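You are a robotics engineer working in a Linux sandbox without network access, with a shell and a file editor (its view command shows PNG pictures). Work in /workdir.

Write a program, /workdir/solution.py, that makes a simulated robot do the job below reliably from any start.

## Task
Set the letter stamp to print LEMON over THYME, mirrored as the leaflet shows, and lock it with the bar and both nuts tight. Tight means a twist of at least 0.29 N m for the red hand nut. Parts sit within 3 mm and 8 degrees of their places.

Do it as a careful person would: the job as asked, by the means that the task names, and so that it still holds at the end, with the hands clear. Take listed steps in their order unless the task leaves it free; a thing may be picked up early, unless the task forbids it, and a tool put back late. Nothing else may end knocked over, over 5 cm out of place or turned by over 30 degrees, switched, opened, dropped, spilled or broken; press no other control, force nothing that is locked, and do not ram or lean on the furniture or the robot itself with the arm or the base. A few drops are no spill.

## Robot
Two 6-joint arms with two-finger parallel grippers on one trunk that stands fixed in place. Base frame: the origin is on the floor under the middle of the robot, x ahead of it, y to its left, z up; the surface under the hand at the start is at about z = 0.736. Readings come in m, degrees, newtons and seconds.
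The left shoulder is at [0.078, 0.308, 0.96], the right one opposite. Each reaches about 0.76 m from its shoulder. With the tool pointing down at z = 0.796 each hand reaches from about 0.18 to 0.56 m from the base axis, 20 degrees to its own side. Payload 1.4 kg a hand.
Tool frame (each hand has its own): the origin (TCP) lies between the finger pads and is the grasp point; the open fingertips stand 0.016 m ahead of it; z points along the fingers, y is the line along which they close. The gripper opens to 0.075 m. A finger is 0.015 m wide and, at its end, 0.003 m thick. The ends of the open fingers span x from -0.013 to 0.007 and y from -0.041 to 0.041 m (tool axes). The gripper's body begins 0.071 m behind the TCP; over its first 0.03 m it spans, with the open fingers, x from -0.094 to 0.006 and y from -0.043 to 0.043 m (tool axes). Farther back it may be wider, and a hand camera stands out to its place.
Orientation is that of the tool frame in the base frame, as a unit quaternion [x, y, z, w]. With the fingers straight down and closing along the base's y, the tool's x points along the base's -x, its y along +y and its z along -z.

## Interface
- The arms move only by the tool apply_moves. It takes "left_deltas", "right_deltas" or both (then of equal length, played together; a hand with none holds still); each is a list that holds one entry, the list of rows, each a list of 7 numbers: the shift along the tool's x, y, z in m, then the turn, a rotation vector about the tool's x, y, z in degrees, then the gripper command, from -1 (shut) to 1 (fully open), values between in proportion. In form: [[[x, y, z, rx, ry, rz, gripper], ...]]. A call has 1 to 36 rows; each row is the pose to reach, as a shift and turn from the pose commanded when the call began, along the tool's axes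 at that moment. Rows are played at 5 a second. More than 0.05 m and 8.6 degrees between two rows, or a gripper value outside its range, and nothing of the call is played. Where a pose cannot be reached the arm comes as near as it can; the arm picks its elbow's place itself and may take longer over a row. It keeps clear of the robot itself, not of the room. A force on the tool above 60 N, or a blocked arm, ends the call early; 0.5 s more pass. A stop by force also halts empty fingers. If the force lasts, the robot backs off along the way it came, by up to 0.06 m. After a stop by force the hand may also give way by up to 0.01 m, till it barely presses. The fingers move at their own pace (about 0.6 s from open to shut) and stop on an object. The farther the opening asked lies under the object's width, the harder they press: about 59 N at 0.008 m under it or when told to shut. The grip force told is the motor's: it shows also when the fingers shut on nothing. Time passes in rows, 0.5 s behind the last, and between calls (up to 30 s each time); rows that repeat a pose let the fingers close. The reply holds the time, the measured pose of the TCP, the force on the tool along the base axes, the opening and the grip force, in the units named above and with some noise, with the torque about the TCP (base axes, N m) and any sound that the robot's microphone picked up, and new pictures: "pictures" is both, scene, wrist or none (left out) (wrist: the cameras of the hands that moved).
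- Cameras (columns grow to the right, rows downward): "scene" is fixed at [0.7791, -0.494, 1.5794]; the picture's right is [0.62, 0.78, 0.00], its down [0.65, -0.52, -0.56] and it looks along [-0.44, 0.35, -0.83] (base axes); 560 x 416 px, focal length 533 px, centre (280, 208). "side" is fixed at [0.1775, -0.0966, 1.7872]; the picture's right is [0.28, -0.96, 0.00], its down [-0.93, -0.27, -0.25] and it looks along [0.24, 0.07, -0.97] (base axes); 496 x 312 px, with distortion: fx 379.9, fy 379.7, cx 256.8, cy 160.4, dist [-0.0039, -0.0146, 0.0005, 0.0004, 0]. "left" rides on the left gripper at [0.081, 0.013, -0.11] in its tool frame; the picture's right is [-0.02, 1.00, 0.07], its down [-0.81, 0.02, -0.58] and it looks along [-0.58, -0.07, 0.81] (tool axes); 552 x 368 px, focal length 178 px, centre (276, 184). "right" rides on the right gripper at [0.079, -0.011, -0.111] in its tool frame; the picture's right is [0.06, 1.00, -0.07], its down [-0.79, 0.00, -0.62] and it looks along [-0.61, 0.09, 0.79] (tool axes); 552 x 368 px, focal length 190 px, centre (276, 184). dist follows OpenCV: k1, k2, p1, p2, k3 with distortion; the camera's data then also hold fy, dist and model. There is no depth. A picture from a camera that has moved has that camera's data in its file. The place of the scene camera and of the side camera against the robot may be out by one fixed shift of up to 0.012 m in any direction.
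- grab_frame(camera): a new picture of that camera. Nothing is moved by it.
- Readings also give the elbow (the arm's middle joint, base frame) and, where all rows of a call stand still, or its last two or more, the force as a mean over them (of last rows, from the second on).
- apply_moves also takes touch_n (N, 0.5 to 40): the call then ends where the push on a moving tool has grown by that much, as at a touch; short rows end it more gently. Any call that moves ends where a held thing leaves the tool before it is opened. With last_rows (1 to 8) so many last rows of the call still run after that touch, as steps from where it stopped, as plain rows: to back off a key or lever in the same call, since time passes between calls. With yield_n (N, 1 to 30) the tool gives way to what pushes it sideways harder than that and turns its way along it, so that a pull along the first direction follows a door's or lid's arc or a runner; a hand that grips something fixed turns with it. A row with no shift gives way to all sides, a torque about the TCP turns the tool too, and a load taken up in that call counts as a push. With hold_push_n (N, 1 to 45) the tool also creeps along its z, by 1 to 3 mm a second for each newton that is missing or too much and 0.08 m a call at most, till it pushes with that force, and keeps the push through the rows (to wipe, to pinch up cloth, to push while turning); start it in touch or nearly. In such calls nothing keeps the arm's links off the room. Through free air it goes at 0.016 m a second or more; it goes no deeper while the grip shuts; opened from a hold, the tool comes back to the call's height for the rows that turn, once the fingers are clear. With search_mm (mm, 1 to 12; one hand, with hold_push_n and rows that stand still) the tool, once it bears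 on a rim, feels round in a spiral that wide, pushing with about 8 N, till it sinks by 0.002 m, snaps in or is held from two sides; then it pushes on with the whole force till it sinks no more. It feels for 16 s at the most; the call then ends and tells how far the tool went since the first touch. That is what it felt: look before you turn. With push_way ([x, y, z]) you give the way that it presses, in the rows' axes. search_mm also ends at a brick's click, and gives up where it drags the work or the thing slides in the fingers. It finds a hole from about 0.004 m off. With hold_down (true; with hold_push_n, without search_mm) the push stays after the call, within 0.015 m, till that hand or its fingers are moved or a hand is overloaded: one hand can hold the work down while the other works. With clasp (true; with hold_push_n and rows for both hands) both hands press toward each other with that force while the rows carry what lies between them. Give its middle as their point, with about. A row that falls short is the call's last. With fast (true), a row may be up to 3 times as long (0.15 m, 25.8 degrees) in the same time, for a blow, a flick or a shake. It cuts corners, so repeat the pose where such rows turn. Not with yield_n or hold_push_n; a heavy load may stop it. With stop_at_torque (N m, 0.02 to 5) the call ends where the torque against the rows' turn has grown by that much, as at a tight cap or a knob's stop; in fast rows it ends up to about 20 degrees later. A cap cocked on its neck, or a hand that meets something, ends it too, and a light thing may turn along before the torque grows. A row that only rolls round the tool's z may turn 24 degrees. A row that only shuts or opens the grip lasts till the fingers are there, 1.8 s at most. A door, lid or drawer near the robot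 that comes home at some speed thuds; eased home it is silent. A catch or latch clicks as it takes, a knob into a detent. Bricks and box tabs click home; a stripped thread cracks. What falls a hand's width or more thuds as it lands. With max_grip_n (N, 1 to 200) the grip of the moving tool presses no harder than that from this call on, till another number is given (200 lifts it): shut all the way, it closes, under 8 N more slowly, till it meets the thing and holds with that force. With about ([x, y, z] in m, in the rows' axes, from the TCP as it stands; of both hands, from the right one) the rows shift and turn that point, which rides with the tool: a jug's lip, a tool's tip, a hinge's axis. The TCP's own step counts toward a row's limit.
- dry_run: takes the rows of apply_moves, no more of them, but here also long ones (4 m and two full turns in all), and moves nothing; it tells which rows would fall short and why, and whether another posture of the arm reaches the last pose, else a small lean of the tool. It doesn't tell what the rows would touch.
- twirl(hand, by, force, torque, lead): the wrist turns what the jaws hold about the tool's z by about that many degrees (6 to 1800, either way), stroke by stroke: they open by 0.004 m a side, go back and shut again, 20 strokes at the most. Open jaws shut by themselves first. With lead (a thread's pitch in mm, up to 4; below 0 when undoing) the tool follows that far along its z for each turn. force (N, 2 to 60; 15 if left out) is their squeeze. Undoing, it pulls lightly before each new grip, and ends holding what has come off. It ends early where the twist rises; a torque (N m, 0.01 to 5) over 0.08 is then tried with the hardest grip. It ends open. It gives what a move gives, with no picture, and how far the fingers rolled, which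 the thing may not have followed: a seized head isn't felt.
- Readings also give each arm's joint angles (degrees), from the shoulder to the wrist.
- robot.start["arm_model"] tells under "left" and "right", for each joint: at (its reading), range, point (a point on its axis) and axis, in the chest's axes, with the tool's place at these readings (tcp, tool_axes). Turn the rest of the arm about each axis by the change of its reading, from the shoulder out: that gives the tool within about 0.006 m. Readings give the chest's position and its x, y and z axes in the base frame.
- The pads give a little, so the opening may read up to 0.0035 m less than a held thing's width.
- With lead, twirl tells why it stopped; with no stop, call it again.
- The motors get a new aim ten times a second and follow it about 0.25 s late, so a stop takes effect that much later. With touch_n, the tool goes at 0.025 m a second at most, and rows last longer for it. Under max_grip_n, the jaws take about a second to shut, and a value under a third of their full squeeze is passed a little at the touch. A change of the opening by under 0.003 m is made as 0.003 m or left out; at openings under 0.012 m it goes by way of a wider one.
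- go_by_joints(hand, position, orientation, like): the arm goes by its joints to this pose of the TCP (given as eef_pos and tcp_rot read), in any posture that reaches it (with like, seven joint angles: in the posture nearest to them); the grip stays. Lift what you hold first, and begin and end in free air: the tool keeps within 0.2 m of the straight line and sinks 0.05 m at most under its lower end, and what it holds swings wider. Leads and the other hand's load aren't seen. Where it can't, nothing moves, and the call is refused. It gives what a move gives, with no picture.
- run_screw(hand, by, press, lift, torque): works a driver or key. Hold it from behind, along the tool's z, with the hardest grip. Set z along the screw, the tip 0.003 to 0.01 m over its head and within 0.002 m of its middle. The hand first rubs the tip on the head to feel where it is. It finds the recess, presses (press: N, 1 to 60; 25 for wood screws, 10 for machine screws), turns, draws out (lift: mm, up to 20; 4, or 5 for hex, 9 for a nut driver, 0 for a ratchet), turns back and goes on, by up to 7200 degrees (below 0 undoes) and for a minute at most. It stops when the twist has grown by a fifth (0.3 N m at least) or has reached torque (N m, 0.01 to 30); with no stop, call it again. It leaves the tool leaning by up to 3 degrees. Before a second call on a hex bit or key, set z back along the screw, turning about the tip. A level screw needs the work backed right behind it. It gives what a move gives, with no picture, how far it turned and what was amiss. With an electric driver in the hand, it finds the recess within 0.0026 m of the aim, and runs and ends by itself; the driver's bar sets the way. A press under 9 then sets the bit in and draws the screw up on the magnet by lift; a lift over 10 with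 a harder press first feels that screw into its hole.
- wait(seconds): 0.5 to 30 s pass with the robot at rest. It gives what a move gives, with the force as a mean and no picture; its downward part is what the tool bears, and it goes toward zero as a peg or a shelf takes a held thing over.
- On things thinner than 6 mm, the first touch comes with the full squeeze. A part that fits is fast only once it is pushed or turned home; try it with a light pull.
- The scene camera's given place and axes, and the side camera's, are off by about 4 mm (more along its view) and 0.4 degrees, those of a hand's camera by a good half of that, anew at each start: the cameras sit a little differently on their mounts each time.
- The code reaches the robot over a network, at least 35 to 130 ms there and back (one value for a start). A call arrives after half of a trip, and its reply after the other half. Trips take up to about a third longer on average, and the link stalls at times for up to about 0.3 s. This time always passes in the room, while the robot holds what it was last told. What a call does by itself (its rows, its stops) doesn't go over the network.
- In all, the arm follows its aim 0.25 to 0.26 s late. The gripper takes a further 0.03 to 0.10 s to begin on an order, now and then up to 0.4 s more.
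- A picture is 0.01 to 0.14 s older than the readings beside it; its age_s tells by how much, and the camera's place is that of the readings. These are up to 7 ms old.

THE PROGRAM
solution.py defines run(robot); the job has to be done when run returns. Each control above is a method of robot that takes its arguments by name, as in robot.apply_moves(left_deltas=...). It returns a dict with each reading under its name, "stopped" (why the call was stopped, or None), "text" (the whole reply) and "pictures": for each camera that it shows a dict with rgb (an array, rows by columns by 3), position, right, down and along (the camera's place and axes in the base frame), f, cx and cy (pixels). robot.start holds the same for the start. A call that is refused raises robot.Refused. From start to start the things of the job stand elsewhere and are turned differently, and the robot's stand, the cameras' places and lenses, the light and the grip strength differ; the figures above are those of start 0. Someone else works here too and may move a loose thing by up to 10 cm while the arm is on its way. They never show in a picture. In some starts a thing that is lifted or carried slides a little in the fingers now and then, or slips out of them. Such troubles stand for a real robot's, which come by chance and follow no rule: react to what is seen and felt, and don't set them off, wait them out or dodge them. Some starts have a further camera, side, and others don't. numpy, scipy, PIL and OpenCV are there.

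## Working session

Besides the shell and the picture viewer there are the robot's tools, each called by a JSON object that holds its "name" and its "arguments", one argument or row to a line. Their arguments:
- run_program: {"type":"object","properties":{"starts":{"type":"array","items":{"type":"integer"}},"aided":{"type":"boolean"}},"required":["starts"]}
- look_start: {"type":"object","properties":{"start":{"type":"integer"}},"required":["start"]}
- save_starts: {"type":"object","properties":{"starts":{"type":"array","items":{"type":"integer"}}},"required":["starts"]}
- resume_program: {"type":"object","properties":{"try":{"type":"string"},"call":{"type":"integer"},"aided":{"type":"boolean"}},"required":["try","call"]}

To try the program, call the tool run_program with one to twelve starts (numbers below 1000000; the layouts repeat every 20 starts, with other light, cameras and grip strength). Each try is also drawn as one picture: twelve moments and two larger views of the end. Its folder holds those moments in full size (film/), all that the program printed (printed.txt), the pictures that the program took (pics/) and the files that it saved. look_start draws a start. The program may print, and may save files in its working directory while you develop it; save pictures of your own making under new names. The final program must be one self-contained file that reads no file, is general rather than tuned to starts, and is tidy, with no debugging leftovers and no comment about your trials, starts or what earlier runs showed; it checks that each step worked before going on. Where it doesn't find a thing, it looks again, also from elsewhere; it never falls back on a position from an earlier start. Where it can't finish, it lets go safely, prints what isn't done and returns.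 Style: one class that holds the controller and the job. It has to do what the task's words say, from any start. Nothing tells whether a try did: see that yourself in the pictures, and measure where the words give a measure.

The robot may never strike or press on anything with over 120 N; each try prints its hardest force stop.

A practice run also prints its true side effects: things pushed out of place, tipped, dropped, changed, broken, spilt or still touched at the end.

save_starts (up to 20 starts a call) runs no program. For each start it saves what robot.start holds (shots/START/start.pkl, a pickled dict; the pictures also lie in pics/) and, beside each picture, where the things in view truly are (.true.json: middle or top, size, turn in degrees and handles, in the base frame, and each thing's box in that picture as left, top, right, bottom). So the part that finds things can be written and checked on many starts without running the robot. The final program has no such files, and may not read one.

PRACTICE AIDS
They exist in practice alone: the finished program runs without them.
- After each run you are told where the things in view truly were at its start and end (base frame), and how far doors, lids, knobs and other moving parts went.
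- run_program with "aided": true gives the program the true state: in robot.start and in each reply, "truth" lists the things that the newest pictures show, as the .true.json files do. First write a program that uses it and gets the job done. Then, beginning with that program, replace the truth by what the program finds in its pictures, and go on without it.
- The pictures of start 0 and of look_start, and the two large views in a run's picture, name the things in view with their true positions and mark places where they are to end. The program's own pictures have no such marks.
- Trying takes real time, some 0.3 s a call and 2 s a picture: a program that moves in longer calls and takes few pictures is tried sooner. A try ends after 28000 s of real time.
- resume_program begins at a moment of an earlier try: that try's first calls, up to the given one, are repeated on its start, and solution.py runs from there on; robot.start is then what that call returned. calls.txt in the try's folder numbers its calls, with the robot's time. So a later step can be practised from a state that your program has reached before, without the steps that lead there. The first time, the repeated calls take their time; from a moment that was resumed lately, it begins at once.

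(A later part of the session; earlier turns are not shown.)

```bash
cd /workdir; cat src/p8_do.py
```

```text
    # ------------------------------------------------------------ picking up and putting down

    def contact_height(self, hand, aimed):
        """How far above the pose aimed at lies what the tool presses on; the readings miss a fifth of the arm's give."""
        return 1.25 * (self.tool(hand) - aimed)[2, 3]

    def touch_down(self, hand, pose, depths=(0.005, 0.009, 0.013)):
        """Lowers the tool past the pose at which it should touch; gives how far above that pose it did."""
        for depth in depths:
            self.glide(hand, shift(z=-depth) @ pose, speed=0.025)
            pressed = self.contact_height(hand, shift(z=-depth) @ pose)
            note("  touch", (pressed - depth) * 1000, "pressed", pressed * 1000, self.reply[hand + "_ft_force"])
            if pressed > 0.003:
                break
        return pressed - depth

    def check_load(self, view):
        """Finds in a picture how the load sits between the fingers."""
        load = self.arms[view.hand].load
        in_tool = altered(view, pose=self.mount(view.hand))
        spread = [0.1, 1, 0.1, 0.1, 0.1, 0.3] if load.name == "bar" else [3, 0.5, 0.3, 0.1, 0.1, 0.1]
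        match = match_part(in_tool, load.name, self.scale, load.held, spread, (2, 1))
        note("  load", match.score, to_vector(shift(z=-PAD) @ match.pose @ inv(load.held) @ shift(z=PAD)) / VECTOR_UNIT)
        snap(match, "load")  #dev
        if match.score > (0.75 if load.name == "nut" else 0.3):
            load.held = match.pose

    def pick(self, thing, plan):
        """Closes in on a thing by sight, feels for the surface under it if there is room, and lifts it."""
        hand, arm, grip = plan.hand, self.arms[plan.hand], turn(2, plan.slack) @ plan.grip
        opening = max(plan.width, self.size_of("block")[1] * (thing.name in STROKES)) + FINGER_ROOM
        low = lowest(thing.pose @ grip, finger_corners(1, 0)) - lowest(thing.pose, self.corners_of(thing.name))
        deep = shift(z=[-low - 0.005]) @ thing.pose @ grip
        feel = low < 0.008 or plan.spot is None and self.effort(hand, deep) + self.crowding(deep, opening, thing) < 12
        arm.opening = OPEN
        arm.failed_grasps.append(thing.pose @ grip)
        self.move_over(hand, thing.pose @ grip)
        for height, least in ((0.025, 0.3), (0.007 - low if feel else 0, 0.12)):
            view = self.look(hand)
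            if thing is self.stamp:
                self.require_stamp(view)
            elif self.confirm(view, thing) < least:
                thing.checked = False
                raise InterruptedError("a part was not in its place")
            arm.opening = opening if feel else plan.width + FINGER_ROOM
            self.settle(hand, shift(z=height) @ thing.pose @ grip, 0.002 + abs(height) / 5)
        if feel:
            thing.pose = along_ray(thing.pose, view.pose, self.touch_down(hand, shift(z=-low) @ thing.pose @ grip))
            self.settle(hand, shift(z=max(0.001 - low, 0)) @ thing.pose @ grip, 0.0015)
        tool = self.tool(hand)
        self.set_fingers(hand, SHUT)
        thing.held, thing.width = inv(tool) @ thing.pose @ turn(2, plan.slack), plan.width
        thing.held[1, 3] = inv(plan.grip)[1, 3]
        note("  grip", self.reply[hand + "_opening"] * 1000, plan.width * 1000, self.reply[hand + "_grasp_force"], (thing.held - inv(plan.grip))[:3, 3] * 1000)
        if not -0.004 < self.reply[hand + "_opening"] - plan.width < 0.0025:
            self.set_fingers(hand, plan.width + FINGER_ROOM)
            thing.checked = False
            raise InterruptedError("the grip missed")
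        arm.load = thing
        arm.failed_grasps.pop()
        if thing is not self.stamp:
            self.rise(hand)
            self.check_load(self.look(hand))

    def release(self, hand, room=FINGER_ROOM):
        arm = self.arms[hand]
        load, arm.load = arm.load, None
        load.pose = self.tool(hand) @ load.held
        self.set_fingers(hand, load.width + room)
        self.rise(hand)
        self.set_fingers(hand, OPEN)

    def set_down(self, hand, spot):
        load = self.arms[hand].load
        self.move_over(hand, spot @ inv(load.held))
        self.check_load(self.look(hand))
        self.settle(hand, shift(z=0.007) @ spot @ inv(load.held), 0.003)
        height = self.touch_down(hand, spot @ inv(load.held))
        self.glide(hand, shift(z=height - 0.001) @ spot @ inv(load.held))
        self.release(hand)
        load.pose[2, 3] = spot[2, 3]
        load.checked = self.confirm(self.look(hand), load) > 0.3 and load.name != "?"

    def put_aside(self, hand):
        """Puts the load down in the best free place."""
        load = self.arms[hand].load
        spots, costs = self.resting_places(load)
        costs = costs + self.effort(hand, spots @ inv(load.held))
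        best = np.argsort(costs)[:100]
        costs = costs[best] + self.crowding(spots[best] @ inv(load.held), load.width + FINGER_ROOM, load)
        if not np.isfinite(costs).any():
            raise RuntimeError(f"there is no room to put the {load.name} down")
        self.set_down(hand, spots[best[costs.argmin()]])

    def require_stamp(self, view):
        """Makes sure that the stamp is still about where it was, and finds how the load sits."""
        before, hand = self.stamp.pose, view.hand
        if self.arms[hand].load:
            self.check_load(view)
        if not self.locate_stamp(view):
            self.search_stamp(hand)
        elif norm((self.stamp.pose - before)[:3, 3]) < 0.02:
            return
        raise InterruptedError("the stamp was not in its place")

    def arrange_stamp(self):
        """True if the stamp is within good reach; else clears a part out of its way or moves it."""
        pending = self.pending()
        urgent = pending[:1] if pending[0] in TYPE_SEATS else pending
        handy = all(self.seat_effort(seat, self.stamp.pose[None]).min() < 2.5 for seat in urgent)
        if self.fitted and handy and not self.overhangs():
            return True
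        plan = self.choose_berth()
        if plan.hand is None:
            return True
        obstacles = sorted(self.in_the_way(plan.spot), key=lambda thing: thing.checked)
        if not obstacles:
            self.move_stamp(plan)
        elif not obstacles[0].checked:
            self.examine(obstacles[0])
        else:
            seat = next(seat for seat in SEATS if kind_of(seat[0]) == kind_of(obstacles[0].name))
            relay = self.plan(obstacles[0], seat, direct=False)
            self.pick(obstacles[0], relay)
            self.set_down(relay.hand, relay.spot)
        return False

    def move_stamp(self, plan):
        self.pick(self.stamp, plan)
        path = self.stamp_path(plan.spot) @ inv(self.stamp.held)
        if BAR_SEAT in self.fitted:
            self.glide(plan.hand, *shift(z=-0.002) @ path[::4], speed=0.04)
        else:
            self.glide(plan.hand, *shift(z=0.018) @ path[::4], speed=0.05)
            self.touch_down(plan.hand, path[-1])
        self.release(plan.hand)
        self.require_stamp(self.look(plan.hand))

    # ------------------------------------------------------------ fitting the parts

    def load_offset(self, hand, seat):
        """Shift and turn of the load from its seat."""
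        return to_vector(inv(self.seat_pose(seat)) @ self.tool(hand) @ self.arms[hand].load.held)

    def guide(self, hand, *poses, speed=0.025):
        """Moves the load along straight lines."""
        self.glide(hand, *(pose @ inv(self.arms[hand].load.held) for pose in poses), speed=speed)

    def gauge_load(self, hand, pose):
        """Rests the load in a pose, to learn how far it is from the camera; False if it finds no rest there."""
        load = self.arms[hand].load
        self.guide(hand, shift(z=0.007) @ pose, speed=0.06)
        height, tool = self.touch_down(hand, pose @ inv(load.held), (0.005, 0.009)), self.tool(hand)
        if height > -0.006:
            load.held = inv(tool) @ along_ray(tool @ load.held, tool @ self.mount(hand), -height)
        return height > -0.006

    def aim_at(self, hand, seat, loose=()):
        """Renews the stamp's pose from close by, but keeps the height at which the seat was felt."""
        felt = self.seat_pose(seat)[2, 3]
        self.locate_stamp(self.look(hand), loose)
        self.stamp.pose = shift(z=felt - self.seat_pose(seat)[2, 3]) @ self.stamp.pose

    def press_along(self, hand, poses):
        """Moves the load through poses; gives the height at which it ends."""
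        path = poses @ inv(self.arms[hand].load.held)
        self.follow(hand, path[1:])
        return poses[-1, 2, 3] + self.contact_height(hand, path[-1])

    def insert_block(self, hand, seat, attempt):
        """Dips one corner of the tilted block into the pocket, slides it into the pocket's corner and rights it there.

        That pushes the stamp a little toward the corner's side, so the side with more room is taken.
        """
        def poses(side, *steps):
            return self.seat_pose(seat) @ [dipped(self.scale, side, *step) for step in steps]

        def cost(side):
            pushed = self.stamp.pose @ shift(y=0.008 * side)
            room = min(self.footing_of(pushed), self.room_at(self.rim_of(pushed), self.stamp).min(), 0.03)
            inward = side * seat[2] < 0
            return (self.effort(hand, poses(side, (0, 0, 0)) @ inv(load.held))[0]
                    + (-1)**attempt * (inward * (1.5 if len(self.fitted) > 4 else 0.2) + ((0.03 - room) / 0.015)**2))

        load = self.arms[hand].load
        side = min((-1, 1), key=cost)
        if not self.gauge_load(hand, *poses(side, (-7, 0, 0, 0))):
            return False
        self.guide(hand, *poses(side, (-5, 0, 5, 0), (0, 4, 5)), speed=0.04)
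        self.aim_at(hand, seat)
        path = poses(side, *INSERTION)
        self.settle(hand, path[0] @ inv(load.held), 0.0015)
        height = self.press_along(hand, path) - self.seat_pose(seat)[2, 3]
        note("  insert", side, height * 1000, self.load_offset(hand, seat) / VECTOR_UNIT, self.reply[hand + "_ft_force"])
        return height < 0.004

    def stud_top(self, hand, seat):
        """Pose of the top of the stud that a part goes onto first, turned as the part is then."""
        top = self.seat_pose((None, seat[1] or STUD_X, 0, PLATE + STUD))
        return upright(hand, top) if seat[0] == "nut" else top

    def hook_on(self, hand, seat, hole=0.0, pitch=0.0):
        """Taps the load on the stud, beside its hole and then in a spiral round it; True once it has sunk onto the stud."""
        def poised(x, y):
            return self.stud_top(hand, seat) @ turn(1, pitch) @ shift(x - hole, y)

        if not self.gauge_load(hand, poised(0.006, 0)):
            return False
        level, grip = 0.0, inv(self.arms[hand].load.held)
        for offset in TAPS - [pitch * 0.1 * MM, 0]:
            self.glide(hand, shift(z=0.005) @ self.tool(hand), shift(z=level + 0.005) @ poised(*offset) @ grip)
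            self.aim_at(hand, seat)
            self.settle(hand, shift(z=level + 0.003) @ poised(*offset) @ grip, 0.0015)
            rise = self.touch_down(hand, shift(z=level) @ poised(*offset) @ grip, [0.006])
            note("  tap", offset * 1000, rise * 1000, self.load_offset(hand, seat)[:3] * 1000, spy(self, hand, seat))
            if rise < -0.0018:
                return True
            level += rise / 2
        return False

    def rub_home(self, hand, pose):
        """Rubs with the shut fingertips on what lies under them until it has sunk to the given pose."""
        self.arms[hand].opening = SHUT
        self.move_over(hand, pose)
        height = 0.017
        self.settle(hand, shift(z=height + 0.007) @ pose, 0.002)
        angles = np.linspace(0, 4 * np.pi, 21)
        for radius in (0, 0.004, 0.004, 0.006, 0.006, 0.008, 0.008):
            if radius:
                self.follow(hand, shift(radius * np.cos(angles), radius * np.sin(angles), height - 0.004) @ pose)
            height += self.touch_down(hand, shift(z=height) @ pose, np.arange(0.005, height + 0.012, 0.006))
            if height < 0.004:
                return height > -0.005
        return False

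    def lay_bar(self, hand, seat, attempt):
        """Hooks the held end of the bar onto its stud, lowers the bar between the rows and feels whether it is down."""
        load, hole = self.arms[hand].load, STUD_X * self.scale * MM
        if not self.hook_on(hand, seat, hole, BAR_PITCH):
            return False
        for steps, short in ((SINKING, 0.005), (wobble(LOWERING, [3.5, 0, 0, 0, 0], 14), 0.012)):
            path = hooked(self.stud_top(hand, seat), hole, *steps.T)
            height = self.press_along(hand, path) - path[-1, 2, 3]
            note("  lower", height * 1000, self.load_offset(hand, seat) / VECTOR_UNIT, self.reply[hand + "_ft_force"], spy(self, hand, seat))
            if height > short:
                raise InterruptedError("the bar did not go down")
        self.release(hand, 0.007)
        self.aim_at(hand, seat, (seat,))
        if self.rub_home(hand, self.on_far_end()):
            return True
        self.rise(hand)
        self.aim_at(hand, seat, (seat,))
        self.arms[hand].opening = load.width + FINGER_ROOM
        self.move_over(hand, self.seat_pose(seat) @ inv(load.held))
        self.settle(hand, self.seat_pose(seat) @ shift(z=0.002) @ inv(load.held), 0.002)
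        self.set_fingers(hand, SHUT)
        self.arms[hand].load = load
        raise InterruptedError("the bar did not go down")

    def on_far_end(self, stamps=None):
        """The tool's pose in which the fingertips rest on the far end of the seated bar."""
        return self.seat_pose((None, -56, 0, PLATE + SIZE["bar"][2]), stamps) @ DOWN @ shift(z=-TIP)

    def start_nut(self, hand, seat, attempt):
        """Sets the nut on its stud and gives it half a turn under light pressure, so that the thread takes."""
        if not self.hook_on(hand, seat):
            return False
        rolls = np.concatenate([-90 * ease(12), 180 * ease(24) - 90])
        self.press_along(hand, upright(hand, shift(z=-0.009) @ self.stud_top(hand, seat), rolls))
        note("  started", spy(self, hand, seat))
        return True

    def brace_stamp(self, hand, seat):
        """Stands the shut fingers beside the stamp's far end and leaves them there."""
        self.require_stamp(self.view_from_above([hand], self.middle_of(self.stamp), 0.2, TRAVEL_HEIGHT) or self.look(hand))
        poses, costs = (values[0] for values in self.bracing_effort(hand, seat, self.stamp.pose[None]))
        pose = poses[(costs + self.crowding(poses, SHUT, self.stamp)).argmin()]
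        off = shift(*0.012 * np.sign(seat[1]) * self.stamp.pose[:2, 1])
        self.arms[hand].opening = SHUT
        self.move_over(hand, off @ pose)
        self.glide(hand, off @ pose, pose)
        self.arms[hand].parked = True

    def tighten(self, seat):
        """Screws a nut down in half turns until the twist has risen enough, while the other hand braces the stamp."""
        def poses(roll, press=0.004):
            return upright(hand, self.seat_pose(seat) @ shift(z=0.002 - press), roll) @ grips.poses[grips.fitting.argmin()]

        hand = HANDS[self.seat_effort(seat, self.stamp.pose[None]).argmin()]
        grips, width, drags = grips_of("nut", self.scale), self.size_of("nut")[0], [0.1]
        self.brace_stamp(other_than(hand), seat)
        self.move_over(hand, poses(0))
        self.require_stamp(self.look(hand))
        self.arms[hand].opening = width + FINGER_ROOM
        self.glide(hand, poses(0, -0.025), poses(0, 0))
        for _ in range(24):
            self.aim_at(hand, seat)
            self.glide(hand, poses(-90, 0), speed=0.1)
            self.set_fingers(hand, SHUT)
            if abs(self.reply[hand + "_opening"] - width) > 0.004:
                raise InterruptedError("the grip missed the nut")
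            stopped = not self.follow(hand, poses(np.linspace(-90, 90, 27)), stop_at_torque=0.25)
            roll = to_vector(inv(poses(0)) @ self.tool(hand))[5]
            twist = self.reply[hand + "_torque"][2] - np.median(drags)
            note("  stroke", stopped, roll, twist, self.reply[hand + "_opening"] * 1000, self.reply[hand + "_ft_force"], spy(self, hand, seat))
            while stopped and twist < TIGHT and roll < 100:
                roll += 4
                self.follow(hand, poses(np.array([roll - 2, roll])))
                twist = self.reply[hand + "_torque"][2] - np.median(drags)
                note("  step", roll, twist, self.reply[hand + "_ft_force"], self.reply[other_than(hand) + "_ft_force"], spy(self, hand, seat))
            if twist > 0.1:
                self.glide(hand, poses(roll - 30 * twist, 0), speed=0.02)
            else:
                drags.append(self.reply[hand + "_torque"][2])
            self.set_fingers(hand, width + FINGER_ROOM)
            if twist >= TIGHT:
                self.tight += (seat,)
                note("TIGHT", twist, spy(self, hand, seat))
                return
            self.glide(hand, poses(0, 0), speed=0.1)
        raise InterruptedError("the nut did not tighten")

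    def fit_part(self, seat):
        """Fits a part, or else brings it to where it can be taken in a better grip."""
        self.berth = self.stamp.pose
        thing = self.find(seat[0])
        plan = self.plan(thing, seat, direct=thing.name == seat[0])
        self.pick(thing, plan)
        hand = plan.hand
        if plan.spot is not None:
            self.set_down(hand, plan.spot)
            return
        way = {"block": self.insert_block, "bar": self.lay_bar, "nut": self.start_nut}[kind_of(seat[0])]
        for attempt in range(4):
            place = upright(hand, self.seat_pose(seat)) if seat[0] == "nut" else self.seat_pose(seat)
            self.move_over(hand, place @ inv(thing.held))
            self.require_stamp(self.look(hand))
            if way(hand, seat, attempt):
                break
        else:
            raise InterruptedError("a part did not go in")
        if self.arms[hand].load:
            self.release(hand, 0.007)
        self.forget(thing)
        self.fitted += (seat,)
        self.locate_stamp(self.look(hand))
        note("FITTED", seat, seated(self, seat))

    # ------------------------------------------------------------ the job

    def recover(self):
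        """Frees and raises both hands."""
        for hand, arm in self.arms.items():
            load, opening = arm.load, self.reply[hand + "_opening"]
            if load and opening < 0.4 * load.width:
                arm.load, load.checked = None, False
                load.pose = shift(*(self.tool(hand) @ load.held)[:2, 3], self.table) @ turn(2, heading((self.tool(hand) @ load.held)[:, 0]))
                note("DROPPED", load.name)
            elif load and load is self.stamp:
                self.touch_down(hand, shift(z=self.table - (self.tool(hand) @ load.held)[2, 3]) @ self.tool(hand))
                self.release(hand)
            elif load:
                self.put_aside(hand)
            elif arm.opening == SHUT and opening > 0.003:
                self.set_fingers(hand, opening + 0.008)
            self.rise(hand)

    def advance(self):
        """Takes the next step of the job."""
        seat = self.pending()[0]
        if self.ground is None:
            self.look_round()
        elif self.arrange_stamp():
            (self.tighten if seat in self.fitted else self.fit_part)(seat)

    def work(self):
        restore(self)  #dev
        steps = Counter()
        while self.pending():
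            steps[self.pending()[0]] += 1
            if steps[self.pending()[0]] > (14 if self.fitted else 30):
                raise RuntimeError("there were too many setbacks")
            try:
                self.recover()
                keep(self)  #dev
                self.advance()
            except (InterruptedError, self.robot.Refused) as setback:
                note("SETBACK", setback)

    def withdraw(self):
        """Lets go of everything and takes both hands clear."""
        for _ in range(3):
            with suppress(InterruptedError, RuntimeError, self.robot.Refused):
                self.recover()
                keep(self)  #dev
                for hand in HANDS:
                    self.arms[hand].opening, self.arms[hand].parked = OPEN, False
                    self.park(hand)
                return

    def run(self):
        try:
            self.work()
        except RuntimeError as reason:
            note("GAVE UP", reason)
            print(f"Not done, as {reason}: " + ", ".join(seat[0] for seat in self.pending()))
        self.withdraw()


def run(robot):
    StampSetter(robot).run()
```

```bash
cd /workdir; ls dev; cat dev/mk.sh dev/ed.py dev/rs.py dev/su.sh dev/nt.sh dev/nr.sh; ls dev/*.py | head -80; cat dev/base.py
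```

```text
a.png
b.png
base.py
blocks.pkl
c.png
crop.py
e1.py
e2.py
e3.py
e4.py
e5.py
e6.py
e7.py
e8.py
ed.py
g1.py
ins.py
k1.py
k_1.pkl
k_13.pkl
k_14.pkl
k_17.pkl
k_3.pkl
k_6.pkl
known.pkl
lay.py
lg.py
lib0.py
mk.sh
mont.py
nr.sh
nt.sh
o1.txt
o2.txt
obs.pkl
par.sh
pv.py
rec.py
rs.py
sl.py
sn.py
st_14.pkl
st_17.pkl
su.sh
sv_1.pkl
sv_13.pkl
sv_14.pkl
sv_17.pkl
sv_3.pkl
sv_6.pkl
t1.py
t10.py
t11.py
t12.py
t13.py
t14.py
t15.py
t16.py
t17.py
t18.py
t19.py
t2.py
t20.py
t21.py
t22.py
t23.py
t24.py
t25.py
t26.py
t27.py
t28.py
t29.py
t3.py
t30.py
t31.py
t32.py
t33.py
t34.py
t35.py
t36.py
t37.py
t38.py
t39.py
t4.py
t40.py
t41.py
t42.py
t43.py
t44.py
t45.py
t46.py
t47.py
t5.py
t6.py
t7.py
t8.py
t9.py
tr.py
truth.py
tv_1.pkl
tv_13.pkl
tv_14.pkl
tv_17.pkl
tv_3.pkl
tv_6.pkl
v0.py
v1.py
v2.py
v3.py
x_ins.py
x_nut.py
x_survey.py
#!/bin/sh
cd /workdir; cat src/p*.py "$@" dev/rec.py > solution.py; python -m py_compile solution.py && wc -l solution.py
import re,glob
def _file(pat):
    F=[f for f in sorted(glob.glob('/workdir/src/p*.py')) if re.search(pat,open(f).read(),re.M)];assert len(F)==1,(pat,F);return F[0]
def sub(a,b):
    f=_file(re.escape(a));s=open(f).read();assert s.count(a)==1,(f,a,s.count(a));open(f,'w').write(s.replace(a,b))
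def method(name,new):
    f=_file(r'^    def '+name+r'\(');s=open(f).read();m=re.search(r'^    def '+name+r'\(.*?(?=\n+    def |\n+    # ---|\n+def |\n+class |\n*\Z)',s,re.S|re.M)
    a,b=s[:m.start()],s[m.end():]
    open(f,'w').write(a+new.strip('\n')+b if new.strip() else a.rstrip('\n')+b)
def function(name,new):
    f=_file(r'^def '+name+r'\(');s=open(f).read();m=re.search(r'^def '+name+r'\(.*?(?=\n+[^\s]|\n*\Z)',s,re.S|re.M)
    a,b=s[:m.start()],s[m.end():]
    open(f,'w').write(a+new.strip('\n')+b if new.strip() else a.rstrip('\n')+b)
# rs.py run call [extra files]: builds solution.py with the state kept at that call
import sys,pickle,zlib,base64,os
d=f'/workdir/runs/{sys.argv[1]}';F=open(d+'/states.pkl','rb');S=[]
try:
    while 1:S.append(pickle.load(F))
except EOFError:pass
off=int(open(d+'/calls.txt').read().strip().split('\n')[-1].split()[0])-len(pickle.load(open(d+'/log.pkl','rb')))+1
c,s=[(c,s) for c,s in S if c<=int(sys.argv[2])][-1];print([c for c,s in S],'state',c,'RESUME CALL',c+off)
open('/tmp/state.py','w').write('\n_STATE='+repr(base64.b64encode(zlib.compress(pickle.dumps(s))))+'\n')
os.system('sh /workdir/dev/mk.sh /tmp/state.py '+' '.join(sys.argv[3:]))
#!/bin/sh
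# su.sh run... : compact summary
for r in "$@"; do echo "== $r"; sh /workdir/dev/nt.sh $r "SETB|FITTED|TIGHT|berth|plan|DROP|GAVE|Error" 150 | grep -v -E "FITTED.*[ -]0\.[0-9]\] yaw -?([0-3]|17[789]|180) tilt [01]$" | grep -v -E "plan .* cost [0-2](\.[0-9]*)? .*direct" | sed 's/ slack 0//; s/ cost / /; s/ tilt \([0-9]*\)\.[0-9]*/ t\1/' | cut -c1-125; done
#!/bin/sh
# nt.sh run [grep -E pattern] : short notes
grep -E -e "${2:-.}" /workdir/runs/$1/notes.txt | grep -v -e settle -e keep | sed 's/^\[\([0-9]*\) \(p[0-9]*\) [0-9]*s\] */\1 \2 /' | cut -c1-${3:-200}
#!/bin/sh
# nr.sh run from to [exclude regex] [width]: notes between two calls
sh /workdir/dev/nt.sh $1 . ${5:-170} | awk -v a=$2 -v b=$3 '$1>=a && $1<=b' | grep -v -E "${4:-zzzz}"
dev/base.py
dev/crop.py
dev/e1.py
dev/e2.py
dev/e3.py
dev/e4.py
dev/e5.py
dev/e6.py
dev/e7.py
dev/e8.py
dev/ed.py
dev/g1.py
dev/ins.py
dev/k1.py
dev/lay.py
dev/lg.py
dev/lib0.py
dev/mont.py
dev/pv.py
dev/rec.py
dev/rs.py
dev/sl.py
dev/sn.py
dev/t1.py
dev/t10.py
dev/t11.py
dev/t12.py
dev/t13.py
dev/t14.py
dev/t15.py
dev/t16.py
dev/t17.py
dev/t18.py
dev/t19.py
dev/t2.py
dev/t20.py
dev/t21.py
dev/t22.py
dev/t23.py
dev/t24.py
dev/t25.py
dev/t26.py
dev/t27.py
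dev/t28.py
dev/t29.py
dev/t3.py
dev/t30.py
dev/t31.py
dev/t32.py
dev/t33.py
dev/t34.py
dev/t35.py
dev/t36.py
dev/t37.py
dev/t38.py
dev/t39.py
dev/t4.py
dev/t40.py
dev/t41.py
dev/t42.py
dev/t43.py
dev/t44.py
dev/t45.py
dev/t46.py
dev/t47.py
dev/t5.py
dev/t6.py
dev/t7.py
dev/t8.py
dev/t9.py
dev/tr.py
dev/truth.py
dev/v0.py
dev/v1.py
dev/v2.py
dev/v3.py
dev/x_ins.py
dev/x_nut.py
dev/x_survey.py
import os;os.environ['OMP_NUM_THREADS']='1';os.environ['OPENBLAS_NUM_THREADS']='1'
import glob,pickle,sys,time
_s=''.join(open(_f).read() for _f in sorted(glob.glob('/workdir/src/p*.py')));open('/tmp/all.py','w').write(_s);exec(compile(_s,'/tmp/all.py','exec'))
sys.path.append('/workdir/dev')
from mont import mont
from crop import crop
cv2.setNumThreads(1)
np.set_printoptions(precision=2,suppress=True,linewidth=200)
def meas(o,h):
    T=shift(*o[h+'_eef_pos']);T[:3,:3]=Rotation.from_quat(o[h+'_tcp_rot']).as_matrix();return T
def show(l,size=None,m=None):
    im=(255*(l/(m or np.percentile(l,99.5))).clip(0,1)**(1/2.2)).astype(np.uint8)[...,::-1]
    if size: k=size/max(im.shape);im=cv2.resize(im,None,fx=k,fy=k,interpolation=cv2.INTER_CUBIC)
    return np.ascontiguousarray(im)
def tname(t):
    n=t['name'];return 'stamp' if 'stamp block' in n else 'nut' if 'nut' in n else 'bar' if 'bar' in n else n[7].upper() if 'block' in n else 'mat'
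def label(im,s): cv2.putText(im,s,(2,12),0,.42,(255,0,0),1);return im
class End(BaseException): pass
class Replay:
    class Refused(Exception): pass
    def __init__(s,d,stop=None):
        s.d=d if '/' in d else '/workdir/runs/'+d;s.log=pickle.load(open(s.d+'/log.pkl','rb'))[:stop];s.k=0;s.np=-1;s.N=sorted({int(os.path.basename(f).split('_')[0]) for f in glob.glob(s.d+'/pics/*.png')});s.start=s.next('start',{})
    def next(s,n,kw):
        if s.k>=len(s.log): raise End('log ended')
        m,k,o=s.log[s.k]
        if m!=n or set(k)!=set(kw) or k.get('camera')!=kw.get('camera'): raise End(f'diverged at {s.k}: {m} {list(k)} vs {n} {list(kw)}')
        s.k+=1;o=dict(o)
        if o['pictures']:
            s.np+=1;o['pictures']={c:dict(p,rgb=cv2.imread(f'{s.d}/pics/{s.N[s.np]:03d}_{c}.png')[...,::-1]) for c,p in o['pictures'].items()}
        return o
    def __getattr__(s,n): return lambda **kw:s.next(n,kw)
QUIET=False
def note(*a):
    if not QUIET: print(*[np.round(x,2).tolist() if isinstance(x,(float,np.ndarray,np.floating)) else x for x in a])
def versus(*a): return ''
def keep(*a): pass
def snap(*a): pass
def restore(*a): return False
def seated(*a): return ''
def states(d):
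    F=open(f'/workdir/runs/{d}/states.pkl','rb');S=[]
    try:
        while 1:S.append(pickle.load(F))
    except EOFError: return S
def at(d,call):
    """controller with the last state kept before that call, whose next robot call is number `call`"""
    J=StampSetter.__new__(StampSetter);vars(J).update([s for c,s in states(d) if c<call][-1]);R=J.robot=Replay(d)
    R.k=call;R.np=sum(bool(l[2]['pictures']) for l in R.log[:call])-1;J.reply=[l[2] for l in R.log[:call] if l[0]!='grab_frame'][-1];return J
def pic(d,p):
    """controller, view and truth at picture number p"""
    L=pickle.load(open(f'/workdir/runs/{d}/log.pkl','rb'));k=[k for k,l in enumerate(L) if l[2]['pictures']][p];J=at(d,k)
    return J,J.look(L[k][1]['camera']),L[k][2].get('truth')
def truepose(t): return shift(*t['centre'][:2],t['foot_top_z'][0])@turn(2,t['yaw'])
def pair(m,s='',size=300):
    a,b,u=m.debug;k=np.percentile(a,99.5);ims=[]
    for x in (a,b*(0.3+0.7*u[...,None])):
        im=np.zeros((size,size,3),np.uint8);y=show(x,size,k)[:size,:size];im[:y.shape[0],:y.shape[1]]=y;ims.append(im)
    return label(np.hstack(ims),s)
```

```bash
cd /workdir; cat dev/p0*.py 2>/dev/null; ls src; df -h . | tail -1; du -sh runs; ls runs | tr '\n' ' '
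```

```text
p1_geom.py
p2_shapes.py
p3_vision.py
p4_plan.py
p5_job.py
p6_look.py
p7_plan.py
p8_do.py
/dev/vda        252G  6.0G   76G   8% /
2.8G	runs
002_start14 003_start0 004_start0 005_start0 006_start0 007_start0 008_start0 009_start0 010_start0 010_start1 010_start2 010_start3 010_start4 010_start5 010_start6 010_start7 010_start8 010_start9 011_start0 011_start1 011_start3 011_start8 012_start2 012_start4 012_start9 013_start12 013_start13 013_start14 013_start17 013_start3 013_start6 014_start1 014_start13 014_start14 014_start17 014_start3 014_start6 015_start14 015_start17 016_start0 017_start0 018_start0 019_start0 020_start0 021_start0 022_start0 023_start0 024_start0 025_start0 026_start0 027_start0 028_start0 029_start0 030_start0 031_start0 031_start4 032_start0 032_start1 032_start2 032_start3 032_start4 032_start5 032_start6 032_start7 033_start0 033_start1 034_start7 
```

```bash
cd /workdir; cat dev/rec.py; cat dev/ins.py dev/sl.py dev/lg.py dev/tr.py dev/pv.py dev/sn.py
```

```text
# ---- development recorder
import pickle as _pk, traceback as _tb, time as _time, zlib as _zl
_run=run
class _Rec:
    def __init__(s,r): s.r=r;s.start=r.start;s.Refused=r.Refused;s.log=[];s.add('start',{},r.start)
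    def add(s,n,kw,o):
        o=dict(o);o['pictures']={c:dict(p,rgb=_zl.crc32(np.ascontiguousarray(p['rgb']).tobytes())) for c,p in (o.get('pictures') or {}).items()};s.log.append((n,kw,o))
    def __getattr__(s,n):
        def f(**kw):
            o=getattr(s.r,n)(**kw);s.add(n,kw,o);return o
        return f
_notes=[]
def note(*a):
    _notes.append(f"[{len(_R.log)-1} p{sum(bool(l[2]['pictures']) for l in _R.log)-1} {[l[2]['t'] for l in _R.log if 't' in l[2]][-1]:.0f}s] "+' '.join(_fmt(x) for x in a))
def run(robot):
    global _R
    _R=_Rec(robot);t0=_time.process_time()
    try: _run(_R)
    except Exception: _notes.append(_tb.format_exc());print(_notes[-1][-120:])
    finally:
        note('cpu',_time.process_time()-t0)
        _pk.dump(_R.log,open('log.pkl','wb'));open('notes.txt','w').write('\n'.join(_notes)+'\n')
def tname(t):
    n=t['name'];return 'stamp' if 'stamp block' in n else 'nut' if 'nut' in n else 'bar' if 'bar' in n else n[7].upper() if 'block' in n else 'mat'
def versus(J,th,back=None):
    c=J.middle_of(th);L=[l[2]['truth'] for l in _R.log if l[2].get('truth') and l[2]['pictures']];T=sum(L[-1:] if th.checked else L,[])
    T=[t for t in T if tname(t)!='mat']
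    if not T: return ''
    t=min(T,key=lambda t:norm(c[:2]-t['centre'][:2]));e=(c-t['centre'])*1000
    if norm(e[:2])>25: return '(FALSE)'
    return '('+('' if tname(t)==th.name else '!'+tname(t)+' ')+f"{e[0]:.0f},{e[1]:.0f},{e[2]:.0f};{wrap(heading(th.pose[:,0])-t['yaw'],SYMMETRY.get(th.name,360)):.0f}"+(f";T{t['tilt']}" if t['tilt'] else '')+')'
_snaps=[]
def snap(m,tag):
    if hasattr(m,'debug'):
        _snaps.append((len(_R.log)-1,f'{tag} {m.name} {m.score:.2f}',m.debug[0].astype(np.float16),m.debug[1].astype(np.float16)));_pk.dump(_snaps[-1],open('snaps.pkl','ab'))
def keep(J):
    note('keep');_pk.dump((len(_R.log)-1,{k:v for k,v in vars(J).items() if k not in('robot','reply','views')}),open('states.pkl','ab'))
    open('notes.txt','w').write('\n'.join(_notes)+'\n')
def restore(J):
    if '_STATE' not in globals(): return False
    import base64;vars(J).update(_pk.loads(_zl.decompress(base64.b64decode(_STATE))));[vars(a).setdefault("failed_grasps",[]) for a in J.arms.values()];return True
def seated(J,seat):
    T=[l[2]['truth'] for l in _R.log if l[2].get('truth')][-1:];T=sum(T,[]);S=[t for t in T if tname(t)=='stamp']
    if not S: return ''
    s=S[0];y=heading(J.stamp.pose[:,0]);P=shift(*s['centre'][:2],s['foot_top_z'][0])@turn(2,y+wrap(s['yaw']-y,180))@shift(*np.multiply(seat[1:],s['size'][0]/180))
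    C=[(apply(inv(P),t['centre'])*1000-[0,0,J.size_of(seat[0])[2]*500],wrap(t['yaw']-heading(P[:,0])),t['tilt']) for t in T if tname(t)==seat[0]]
    if not C: return 'unseen'
    e,y,t=min(C,key=lambda c:norm(c[0]));return f'true {e.round(1).tolist()} yaw {y:.0f} tilt {t}'
def _fmt(x,n=2):
    if isinstance(x,(float,np.floating)): return f'{round(float(x),n):g}'
    if isinstance(x,(list,tuple,np.ndarray)) and np.ndim(np.array(x,object)): return '['+' '.join(_fmt(y,1 if isinstance(y,(float,np.floating)) and abs(y)>1 else 2) for y in x)+']'
    return str(x)
SPY=True
def spy(J,hand,seat):
    if not SPY or 'truth' not in J.reply: return ''
    T=J.robot.grab_frame(camera=hand)['truth'];return seated(J,seat)+str([(t['yaw'],t['tilt']) for t in T if tname(t)=='stamp'])+str([(tname(t),t['tilt']) for t in T if t['tilt']>2 and len(tname(t))==1])
# ins.py run... : every insertion with the true offset of the block at the aiming picture
exec(open('/workdir/dev/base.py').read())
import re
rows=[]
for d in sys.argv[1:]:
    L=pickle.load(open(f'/workdir/runs/{d}/log.pkl','rb'));PL=[l for l in L if l[2]['pictures']];S=states(d)
    N=open(f'/workdir/runs/{d}/notes.txt').read().split('\n')
    for i,l in enumerate(N):
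        m=re.match(r'\[(\d+) p(\d+) \d+s\] +(\w+) (.*)',l)
        if not m: continue
        c,p,w,r=int(m[1]),int(m[2]),m[3],m[4]
        if w=='plan': plan=r.split()
        if w=='stamp': st=[float(x) for x in r[r.rindex('[')+1:-1].split()]
        if w=='insert':
            s=[s for k,s in S if k<c][-1];seat=[x for x in SEATS if x not in s['fitted']][0];side=int(r.split()[0]);h=float(r.split()[1])
            T=PL[p][2].get('truth',[]);A=[t for t in T if tname(t)=='stamp'];B=[t for t in T if tname(t)==seat[0] and t['tilt']>5]
            if not A or not B: continue
            y=heading(s['stamp'].pose[:,0]);P=shift(*A[0]['centre'][:2],A[0]['foot_top_z'][0])@turn(2,y+wrap(A[0]['yaw']-y,180))@shift(*np.multiply(seat[1:],A[0]['size'][0]/180))
            want=apply(dipped(s['scale'],side,0,4,5),[0,0,.0165*s['scale']])*1000
            e=apply(inv(P),B[0]['centre'])*1000-want+[st[0],st[1],0]
            rows.append((d[-7:],c,seat[0],int(seat[2]),plan[1][0],plan[7],side,h,e))
for r in rows:
    if r[7]>4: print(*r[:8],r[8].round(1))
ok=np.array([r[8]*[1,r[6],1] for r in rows if r[7]<=4]);print(len(ok),len(rows),'ok mean',ok.mean(0),'sd',ok.std(0),'min',ok.min(0),'max',ok.max(0))
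import collections
print(collections.Counter((r[3],r[6],r[7]>4) for r in rows))
# sl.py run... : loads that changed in the fingers between two looks, and low scores
import sys,re,numpy as np
sc={'block':[],'bar':[],'nut':[]}
for d in sys.argv[1:]:
    out=[];n=0
    for l in open(f'/workdir/runs/{d}/notes.txt'):
        m=re.match(r'\[(\d+) p(\d+) \d+s\] +(\w+) (.*)',l)
        if not m: continue
        if m[3]=='plan': name=m[4].split()[0];g=m[4].split()[7]
        if m[3]=='grip': n=0
        if m[3]=='load':
            n+=1;s=float(m[4].split()[0]);v=np.array(m[4][m[4].index('[')+1:m[4].index(']')].split(),float)
            sc[name if name in sc else 'block'].append(s)
            if name!='bar' and (s<.45 or np.abs(v[:3]).max()>(4 if n==1 else 1.5)) or name=='bar' and n>1 and s>.3 and np.abs(v[:3]).max()>3: out.append(f'p{m[2]} {name}/{g}#{n} {s} {v[[0,2]].round(1).tolist()}')
    print(d,*out,sep='; ')
for k,v in sc.items(): print(k,len(v),np.percentile(v or [0],[2,5,10,25,50,90]).round(2))
# lg.py RUN call [call...] : prints the text of these replies (short)
import sys,pickle,re,numpy as np
L=pickle.load(open(f'/workdir/runs/{sys.argv[1]}/log.pkl','rb'))
for c in sys.argv[2:]:
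    n,kw,o=L[int(c)];t=o.get('text','')
    keep=[l for l in t.split('\n') if not re.match(r'(left|right|chest|t:)',l)]
    hs=[h for h in('left','right') if h+'_deltas' in kw]
    print(c,n,{k:(len(v[0]) if 'deltas' in k else v) for k,v in kw.items()},'|',' '.join(keep)[:420],[(o[h+'_eef_pos'],o[h+'_joint angles'],o[h+'_opening'],o[h+'_ft_force']) for h in hs])
# tr.py RUN name p0 p1 : true poses of the things of that name over pictures p0..p1
import sys,pickle
L=[l for l in pickle.load(open(f'/workdir/runs/{sys.argv[1]}/log.pkl','rb')) if l[2]['pictures']]
def tname(t):
    n=t['name'];return 'stamp' if 'stamp block' in n else 'nut' if 'nut' in n else 'bar' if 'bar' in n else n[7].upper() if 'block' in n else 'mat'
last=None
for p in range(int(sys.argv[3]),min(len(L),int(sys.argv[4])+1)):
    s=' '.join(f"{tname(t)}{[round(x*1000) for x in t['centre']]} {t['yaw']:.0f}/{t['tilt']}".replace(', ',',') for t in L[p][2].get('truth',[]) if tname(t) in sys.argv[2].split(','))
    if s and s!=last: print(p,s)
    last=s or last
# pv.py run mode n...   pictures by their number p..; mode f=full, c=crop round the fingers
import sys,glob,os;sys.path.append('/workdir/dev')
from crop import *
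d='/workdir/runs/'+sys.argv[1];F=sorted(glob.glob(d+'/pics/*.png'),key=lambda f:int(os.path.basename(f).split('_')[0]));N=sorted({int(os.path.basename(f).split('_')[0]) for f in F});ims=[]
for n in sys.argv[3:]:
    f=[f for f in F if int(os.path.basename(f).split('_')[0])==N[int(n)]][0]
    im=cv2.imread(f) if sys.argv[2]=='f' else crop(f,276,165,{'c':55,'m':100}[sys.argv[2]],330)
    cv2.putText(im,n,(2,14),0,.5,(255,0,0),1);ims.append(im)
cv2.imwrite('/workdir/dev/a.png',mont(ims,min(len(ims),2 if sys.argv[2]=='f' else 4)))
# sn.py run:call,call,... [run:...]  fit snaps
exec(open('/workdir/dev/base.py').read())
ims=[]
for arg in sys.argv[1:]:
    d,cs=arg.split(':');F=open(f'/workdir/runs/{d}/snaps.pkl','rb');S=[]
    try:
        while 1:S.append(pickle.load(F))
    except EOFError:pass
    for c,t,a,b in [s for s in S if str(s[0]) in cs.split(',')]:
        a=a.astype(np.float32);m=np.percentile(a,99.5);ims+=[label(show(a,160,m),str(c)),label(show(b.astype(np.float32),160,m),t)]
cv2.imwrite('/workdir/dev/a.png',mont(ims,8))
```

```bash
cd /workdir; for r in 032_start1 032_start3 032_start4 031_start0 031_start4; do echo == $r; sh dev/nt.sh $r "tap|started|plan nut|FITTED .nut|TIGHT" 150 | cut -c1-150 | head -40; done
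```

```text
== 032_start1
520 p155 plan nut left cost 4 take 0 grip 15 slack 0 tilt 0 [0.4 0.12]
581 p170 tap [-1.4 0] 0.21 [2.1 -3.4 32.4] true [5.3, -3.0, 33.0] yaw 0 tilt 13[(-70.0, 0)][]
588 p172 tap [-2 0.54] -7.34 [0.76 -1.3 26.8] true [2.2, 0.3, 25.0] yaw -1 tilt 13[(-70.0, 0)][]
607 p176 plan nut left cost 0 take 0 grip 15 slack 0 tilt 0.19 direct
631 p182 tap [0 0] -3.82 [0.34 0.12 4.5] true [-0.4, -0.7, 5.8] yaw -59 tilt 0[(-71.0, 0)][]
634 p183 started true [0.8, 0.1, 5.8] yaw 128 tilt 0[(13.0, 0)][]
640 p184 FITTED [nut 72 0 40] true [0.8, 0.1, 5.8] yaw 128 tilt 0
972 p306 TIGHT 0.45 true [0.6, 0.9, 0.8] yaw 39 tilt 0[(-70.0, 0)][]
978 p307 plan nut right cost 4.12 take 0.06 grip 21 slack 0 tilt 14 [0.4 -0.38]
1001 p312 plan nut right cost 0 take 0 grip 15 slack 0 tilt 0.67 direct
1023 p318 tap [0 0] -3.05 [-0.76 -1.2 5.1] true [0.4, -0.0, 5.8] yaw -65 tilt 0[(-69.0, 0)][]
1026 p319 started true [-0.9, -0.5, 5.8] yaw 121 tilt 0[(16.0, 0)][]
1031 p320 FITTED [nut -72 0 40] true [-0.6, 0.5, 5.8] yaw 121 tilt 0
1151 p352 TIGHT 0.43 true [0.1, 0.5, 0.8] yaw 40 tilt 0[(-73.0, 0)][]
== 032_start3
935 p263 tap [-1.4 0] -9.37 [4.4 -0.82 24.5] true [2.0, 0.1, 24.5] yaw -180 tilt 13[(-92.0, 0)][]
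996 p275 tap [-1.4 0] -8.77 [4.4 -1.4 24.9] true [2.1, -1.9, 23.5] yaw 0 tilt 12[(-92.0, 0)][]
1055 p287 tap [-1.4 0] -0.55 [4.6 -2.4 31.6] true [2.1, -3.0, 32.5] yaw -180 tilt 12[(-91.0, 0)][]
1062 p289 tap [-2 0.54] 0.91 [2.4 -0.15 32.9] true [-1.0, -1.0, 32.5] yaw -180 tilt 12[(-91.0, 0)][]
1069 p291 tap [-1.3 -1.1] -8.21 [4 -2.3 25.6] true [2.0, -0.9, 23.5] yaw -179 tilt 11[(-92.0, 0)][]
1131 p303 tap [-1.4 0] -7.79 [3.8 -1.9 25.8] true [1.0, 0.0, 25.5] yaw 0 tilt 13[(-92.0, 0)][]
1204 p318 tap [-1.4 0] -9.99 [4 -0.46 23.9] true [2.0, -1.0, 22.5] yaw -180 tilt 13[(-91.0, 0)][]
1266 p330 tap [-1.4 0] -9.48 [4.1 -1.4 24.1] true [1.0, -1.0, 23.5] yaw -180 tilt 13[(-92.0, 0)][]
1334 p343 tap [-1.4 0] -9.52 [4.3 -0.95 24.4] true [2.0, 0.1, 23.5] yaw -180 tilt 13[(-92.0, 0)][]
1413 p358 tap [-1.4 0] -7.61 [4.8 -1.2 25.8] true [2.0, -1.0, 26.5] yaw -180 tilt 13[(-91.0, 0)][]
== 032_start4
578 p158 tap [-1.4 0] -2.61 [2 1.1 32.9] true [-4.1, -0.1, 18.0] yaw 0 tilt 1[(-77.0, 0)][]
615 p167 tap [-1.4 0] -7.59 [3.6 -0.16 28.3] true [1.9, -0.4, 26.0] yaw 0 tilt 12[(-77.0, 0)][]
672 p179 tap [-1.4 0] -6.6 [2.5 -0.6 29.3] true [2.9, -0.6, 30.0] yaw -179 tilt 15[(-78.0, 0)][]
776 p200 tap [-1.4 0] -7.03 [4.7 -0.85 28.5] true [1.9, -0.4, 27.0] yaw -180 tilt 12[(-77.0, 0)][]
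849 p215 tap [-1.4 0] -6.51 [2.7 -1.1 29.8] true [2.0, -0.4, 29.0] yaw 0 tilt 14[(-78.0, 0)][]
908 p227 tap [-1.4 0] -7.98 [2.5 -1 28.3] true [1.7, -1.4, 28.0] yaw -180 tilt 13[(-78.0, 0)][]
965 p239 tap [-1.4 0] -3.33 [1.6 -0.45 32.2] true [-2.2, -0.6, 17.0] yaw -180 tilt 0[(-78.0, 0)][]
1000 p247 plan nut left cost 0.24 take 0 grip 15 slack 0 tilt 0 direct
1027 p253 tap [0 0] -0.26 [3.2 7.2 8] true [0.3, 11.5, 6.0] yaw 66 tilt 0[(-82.0, 0)][]
1034 p255 tap [-0.59 0.54] 0.32 [2.5 5.9 8.4] true [0.6, 11.1, 6.0] yaw 69 tilt 0[(-84.0, 0)][]
1041 p257 tap [0.1 -1.1] 0.34 [4.5 9.1 8.6] true [2.2, 10.2, 6.0] yaw 71 tilt 0[(-85.0, 0)][]
1048 p259 tap [0.84 1.1] 0.84 [4.7 12.2 9.2] true [1.9, 10.6, 6.0] yaw 72 tilt 0[(-86.0, 0)][]
1055 p261 tap [-1.6 -0.28] -14.82 [17 20.2 -2.6] true [13.7, 18.9, -5.0] yaw 76 tilt 7[(-88.0, 0)][]
1058 p262 started true [9.8, 28.6, -6.0] yaw -7 tilt 12[(-95.0, 0)][]
1064 p263 FITTED [nut 72 0 40] true [11.6, 31.8, -9.0] yaw -9 tilt 0
== 031_start0
== 031_start4
```

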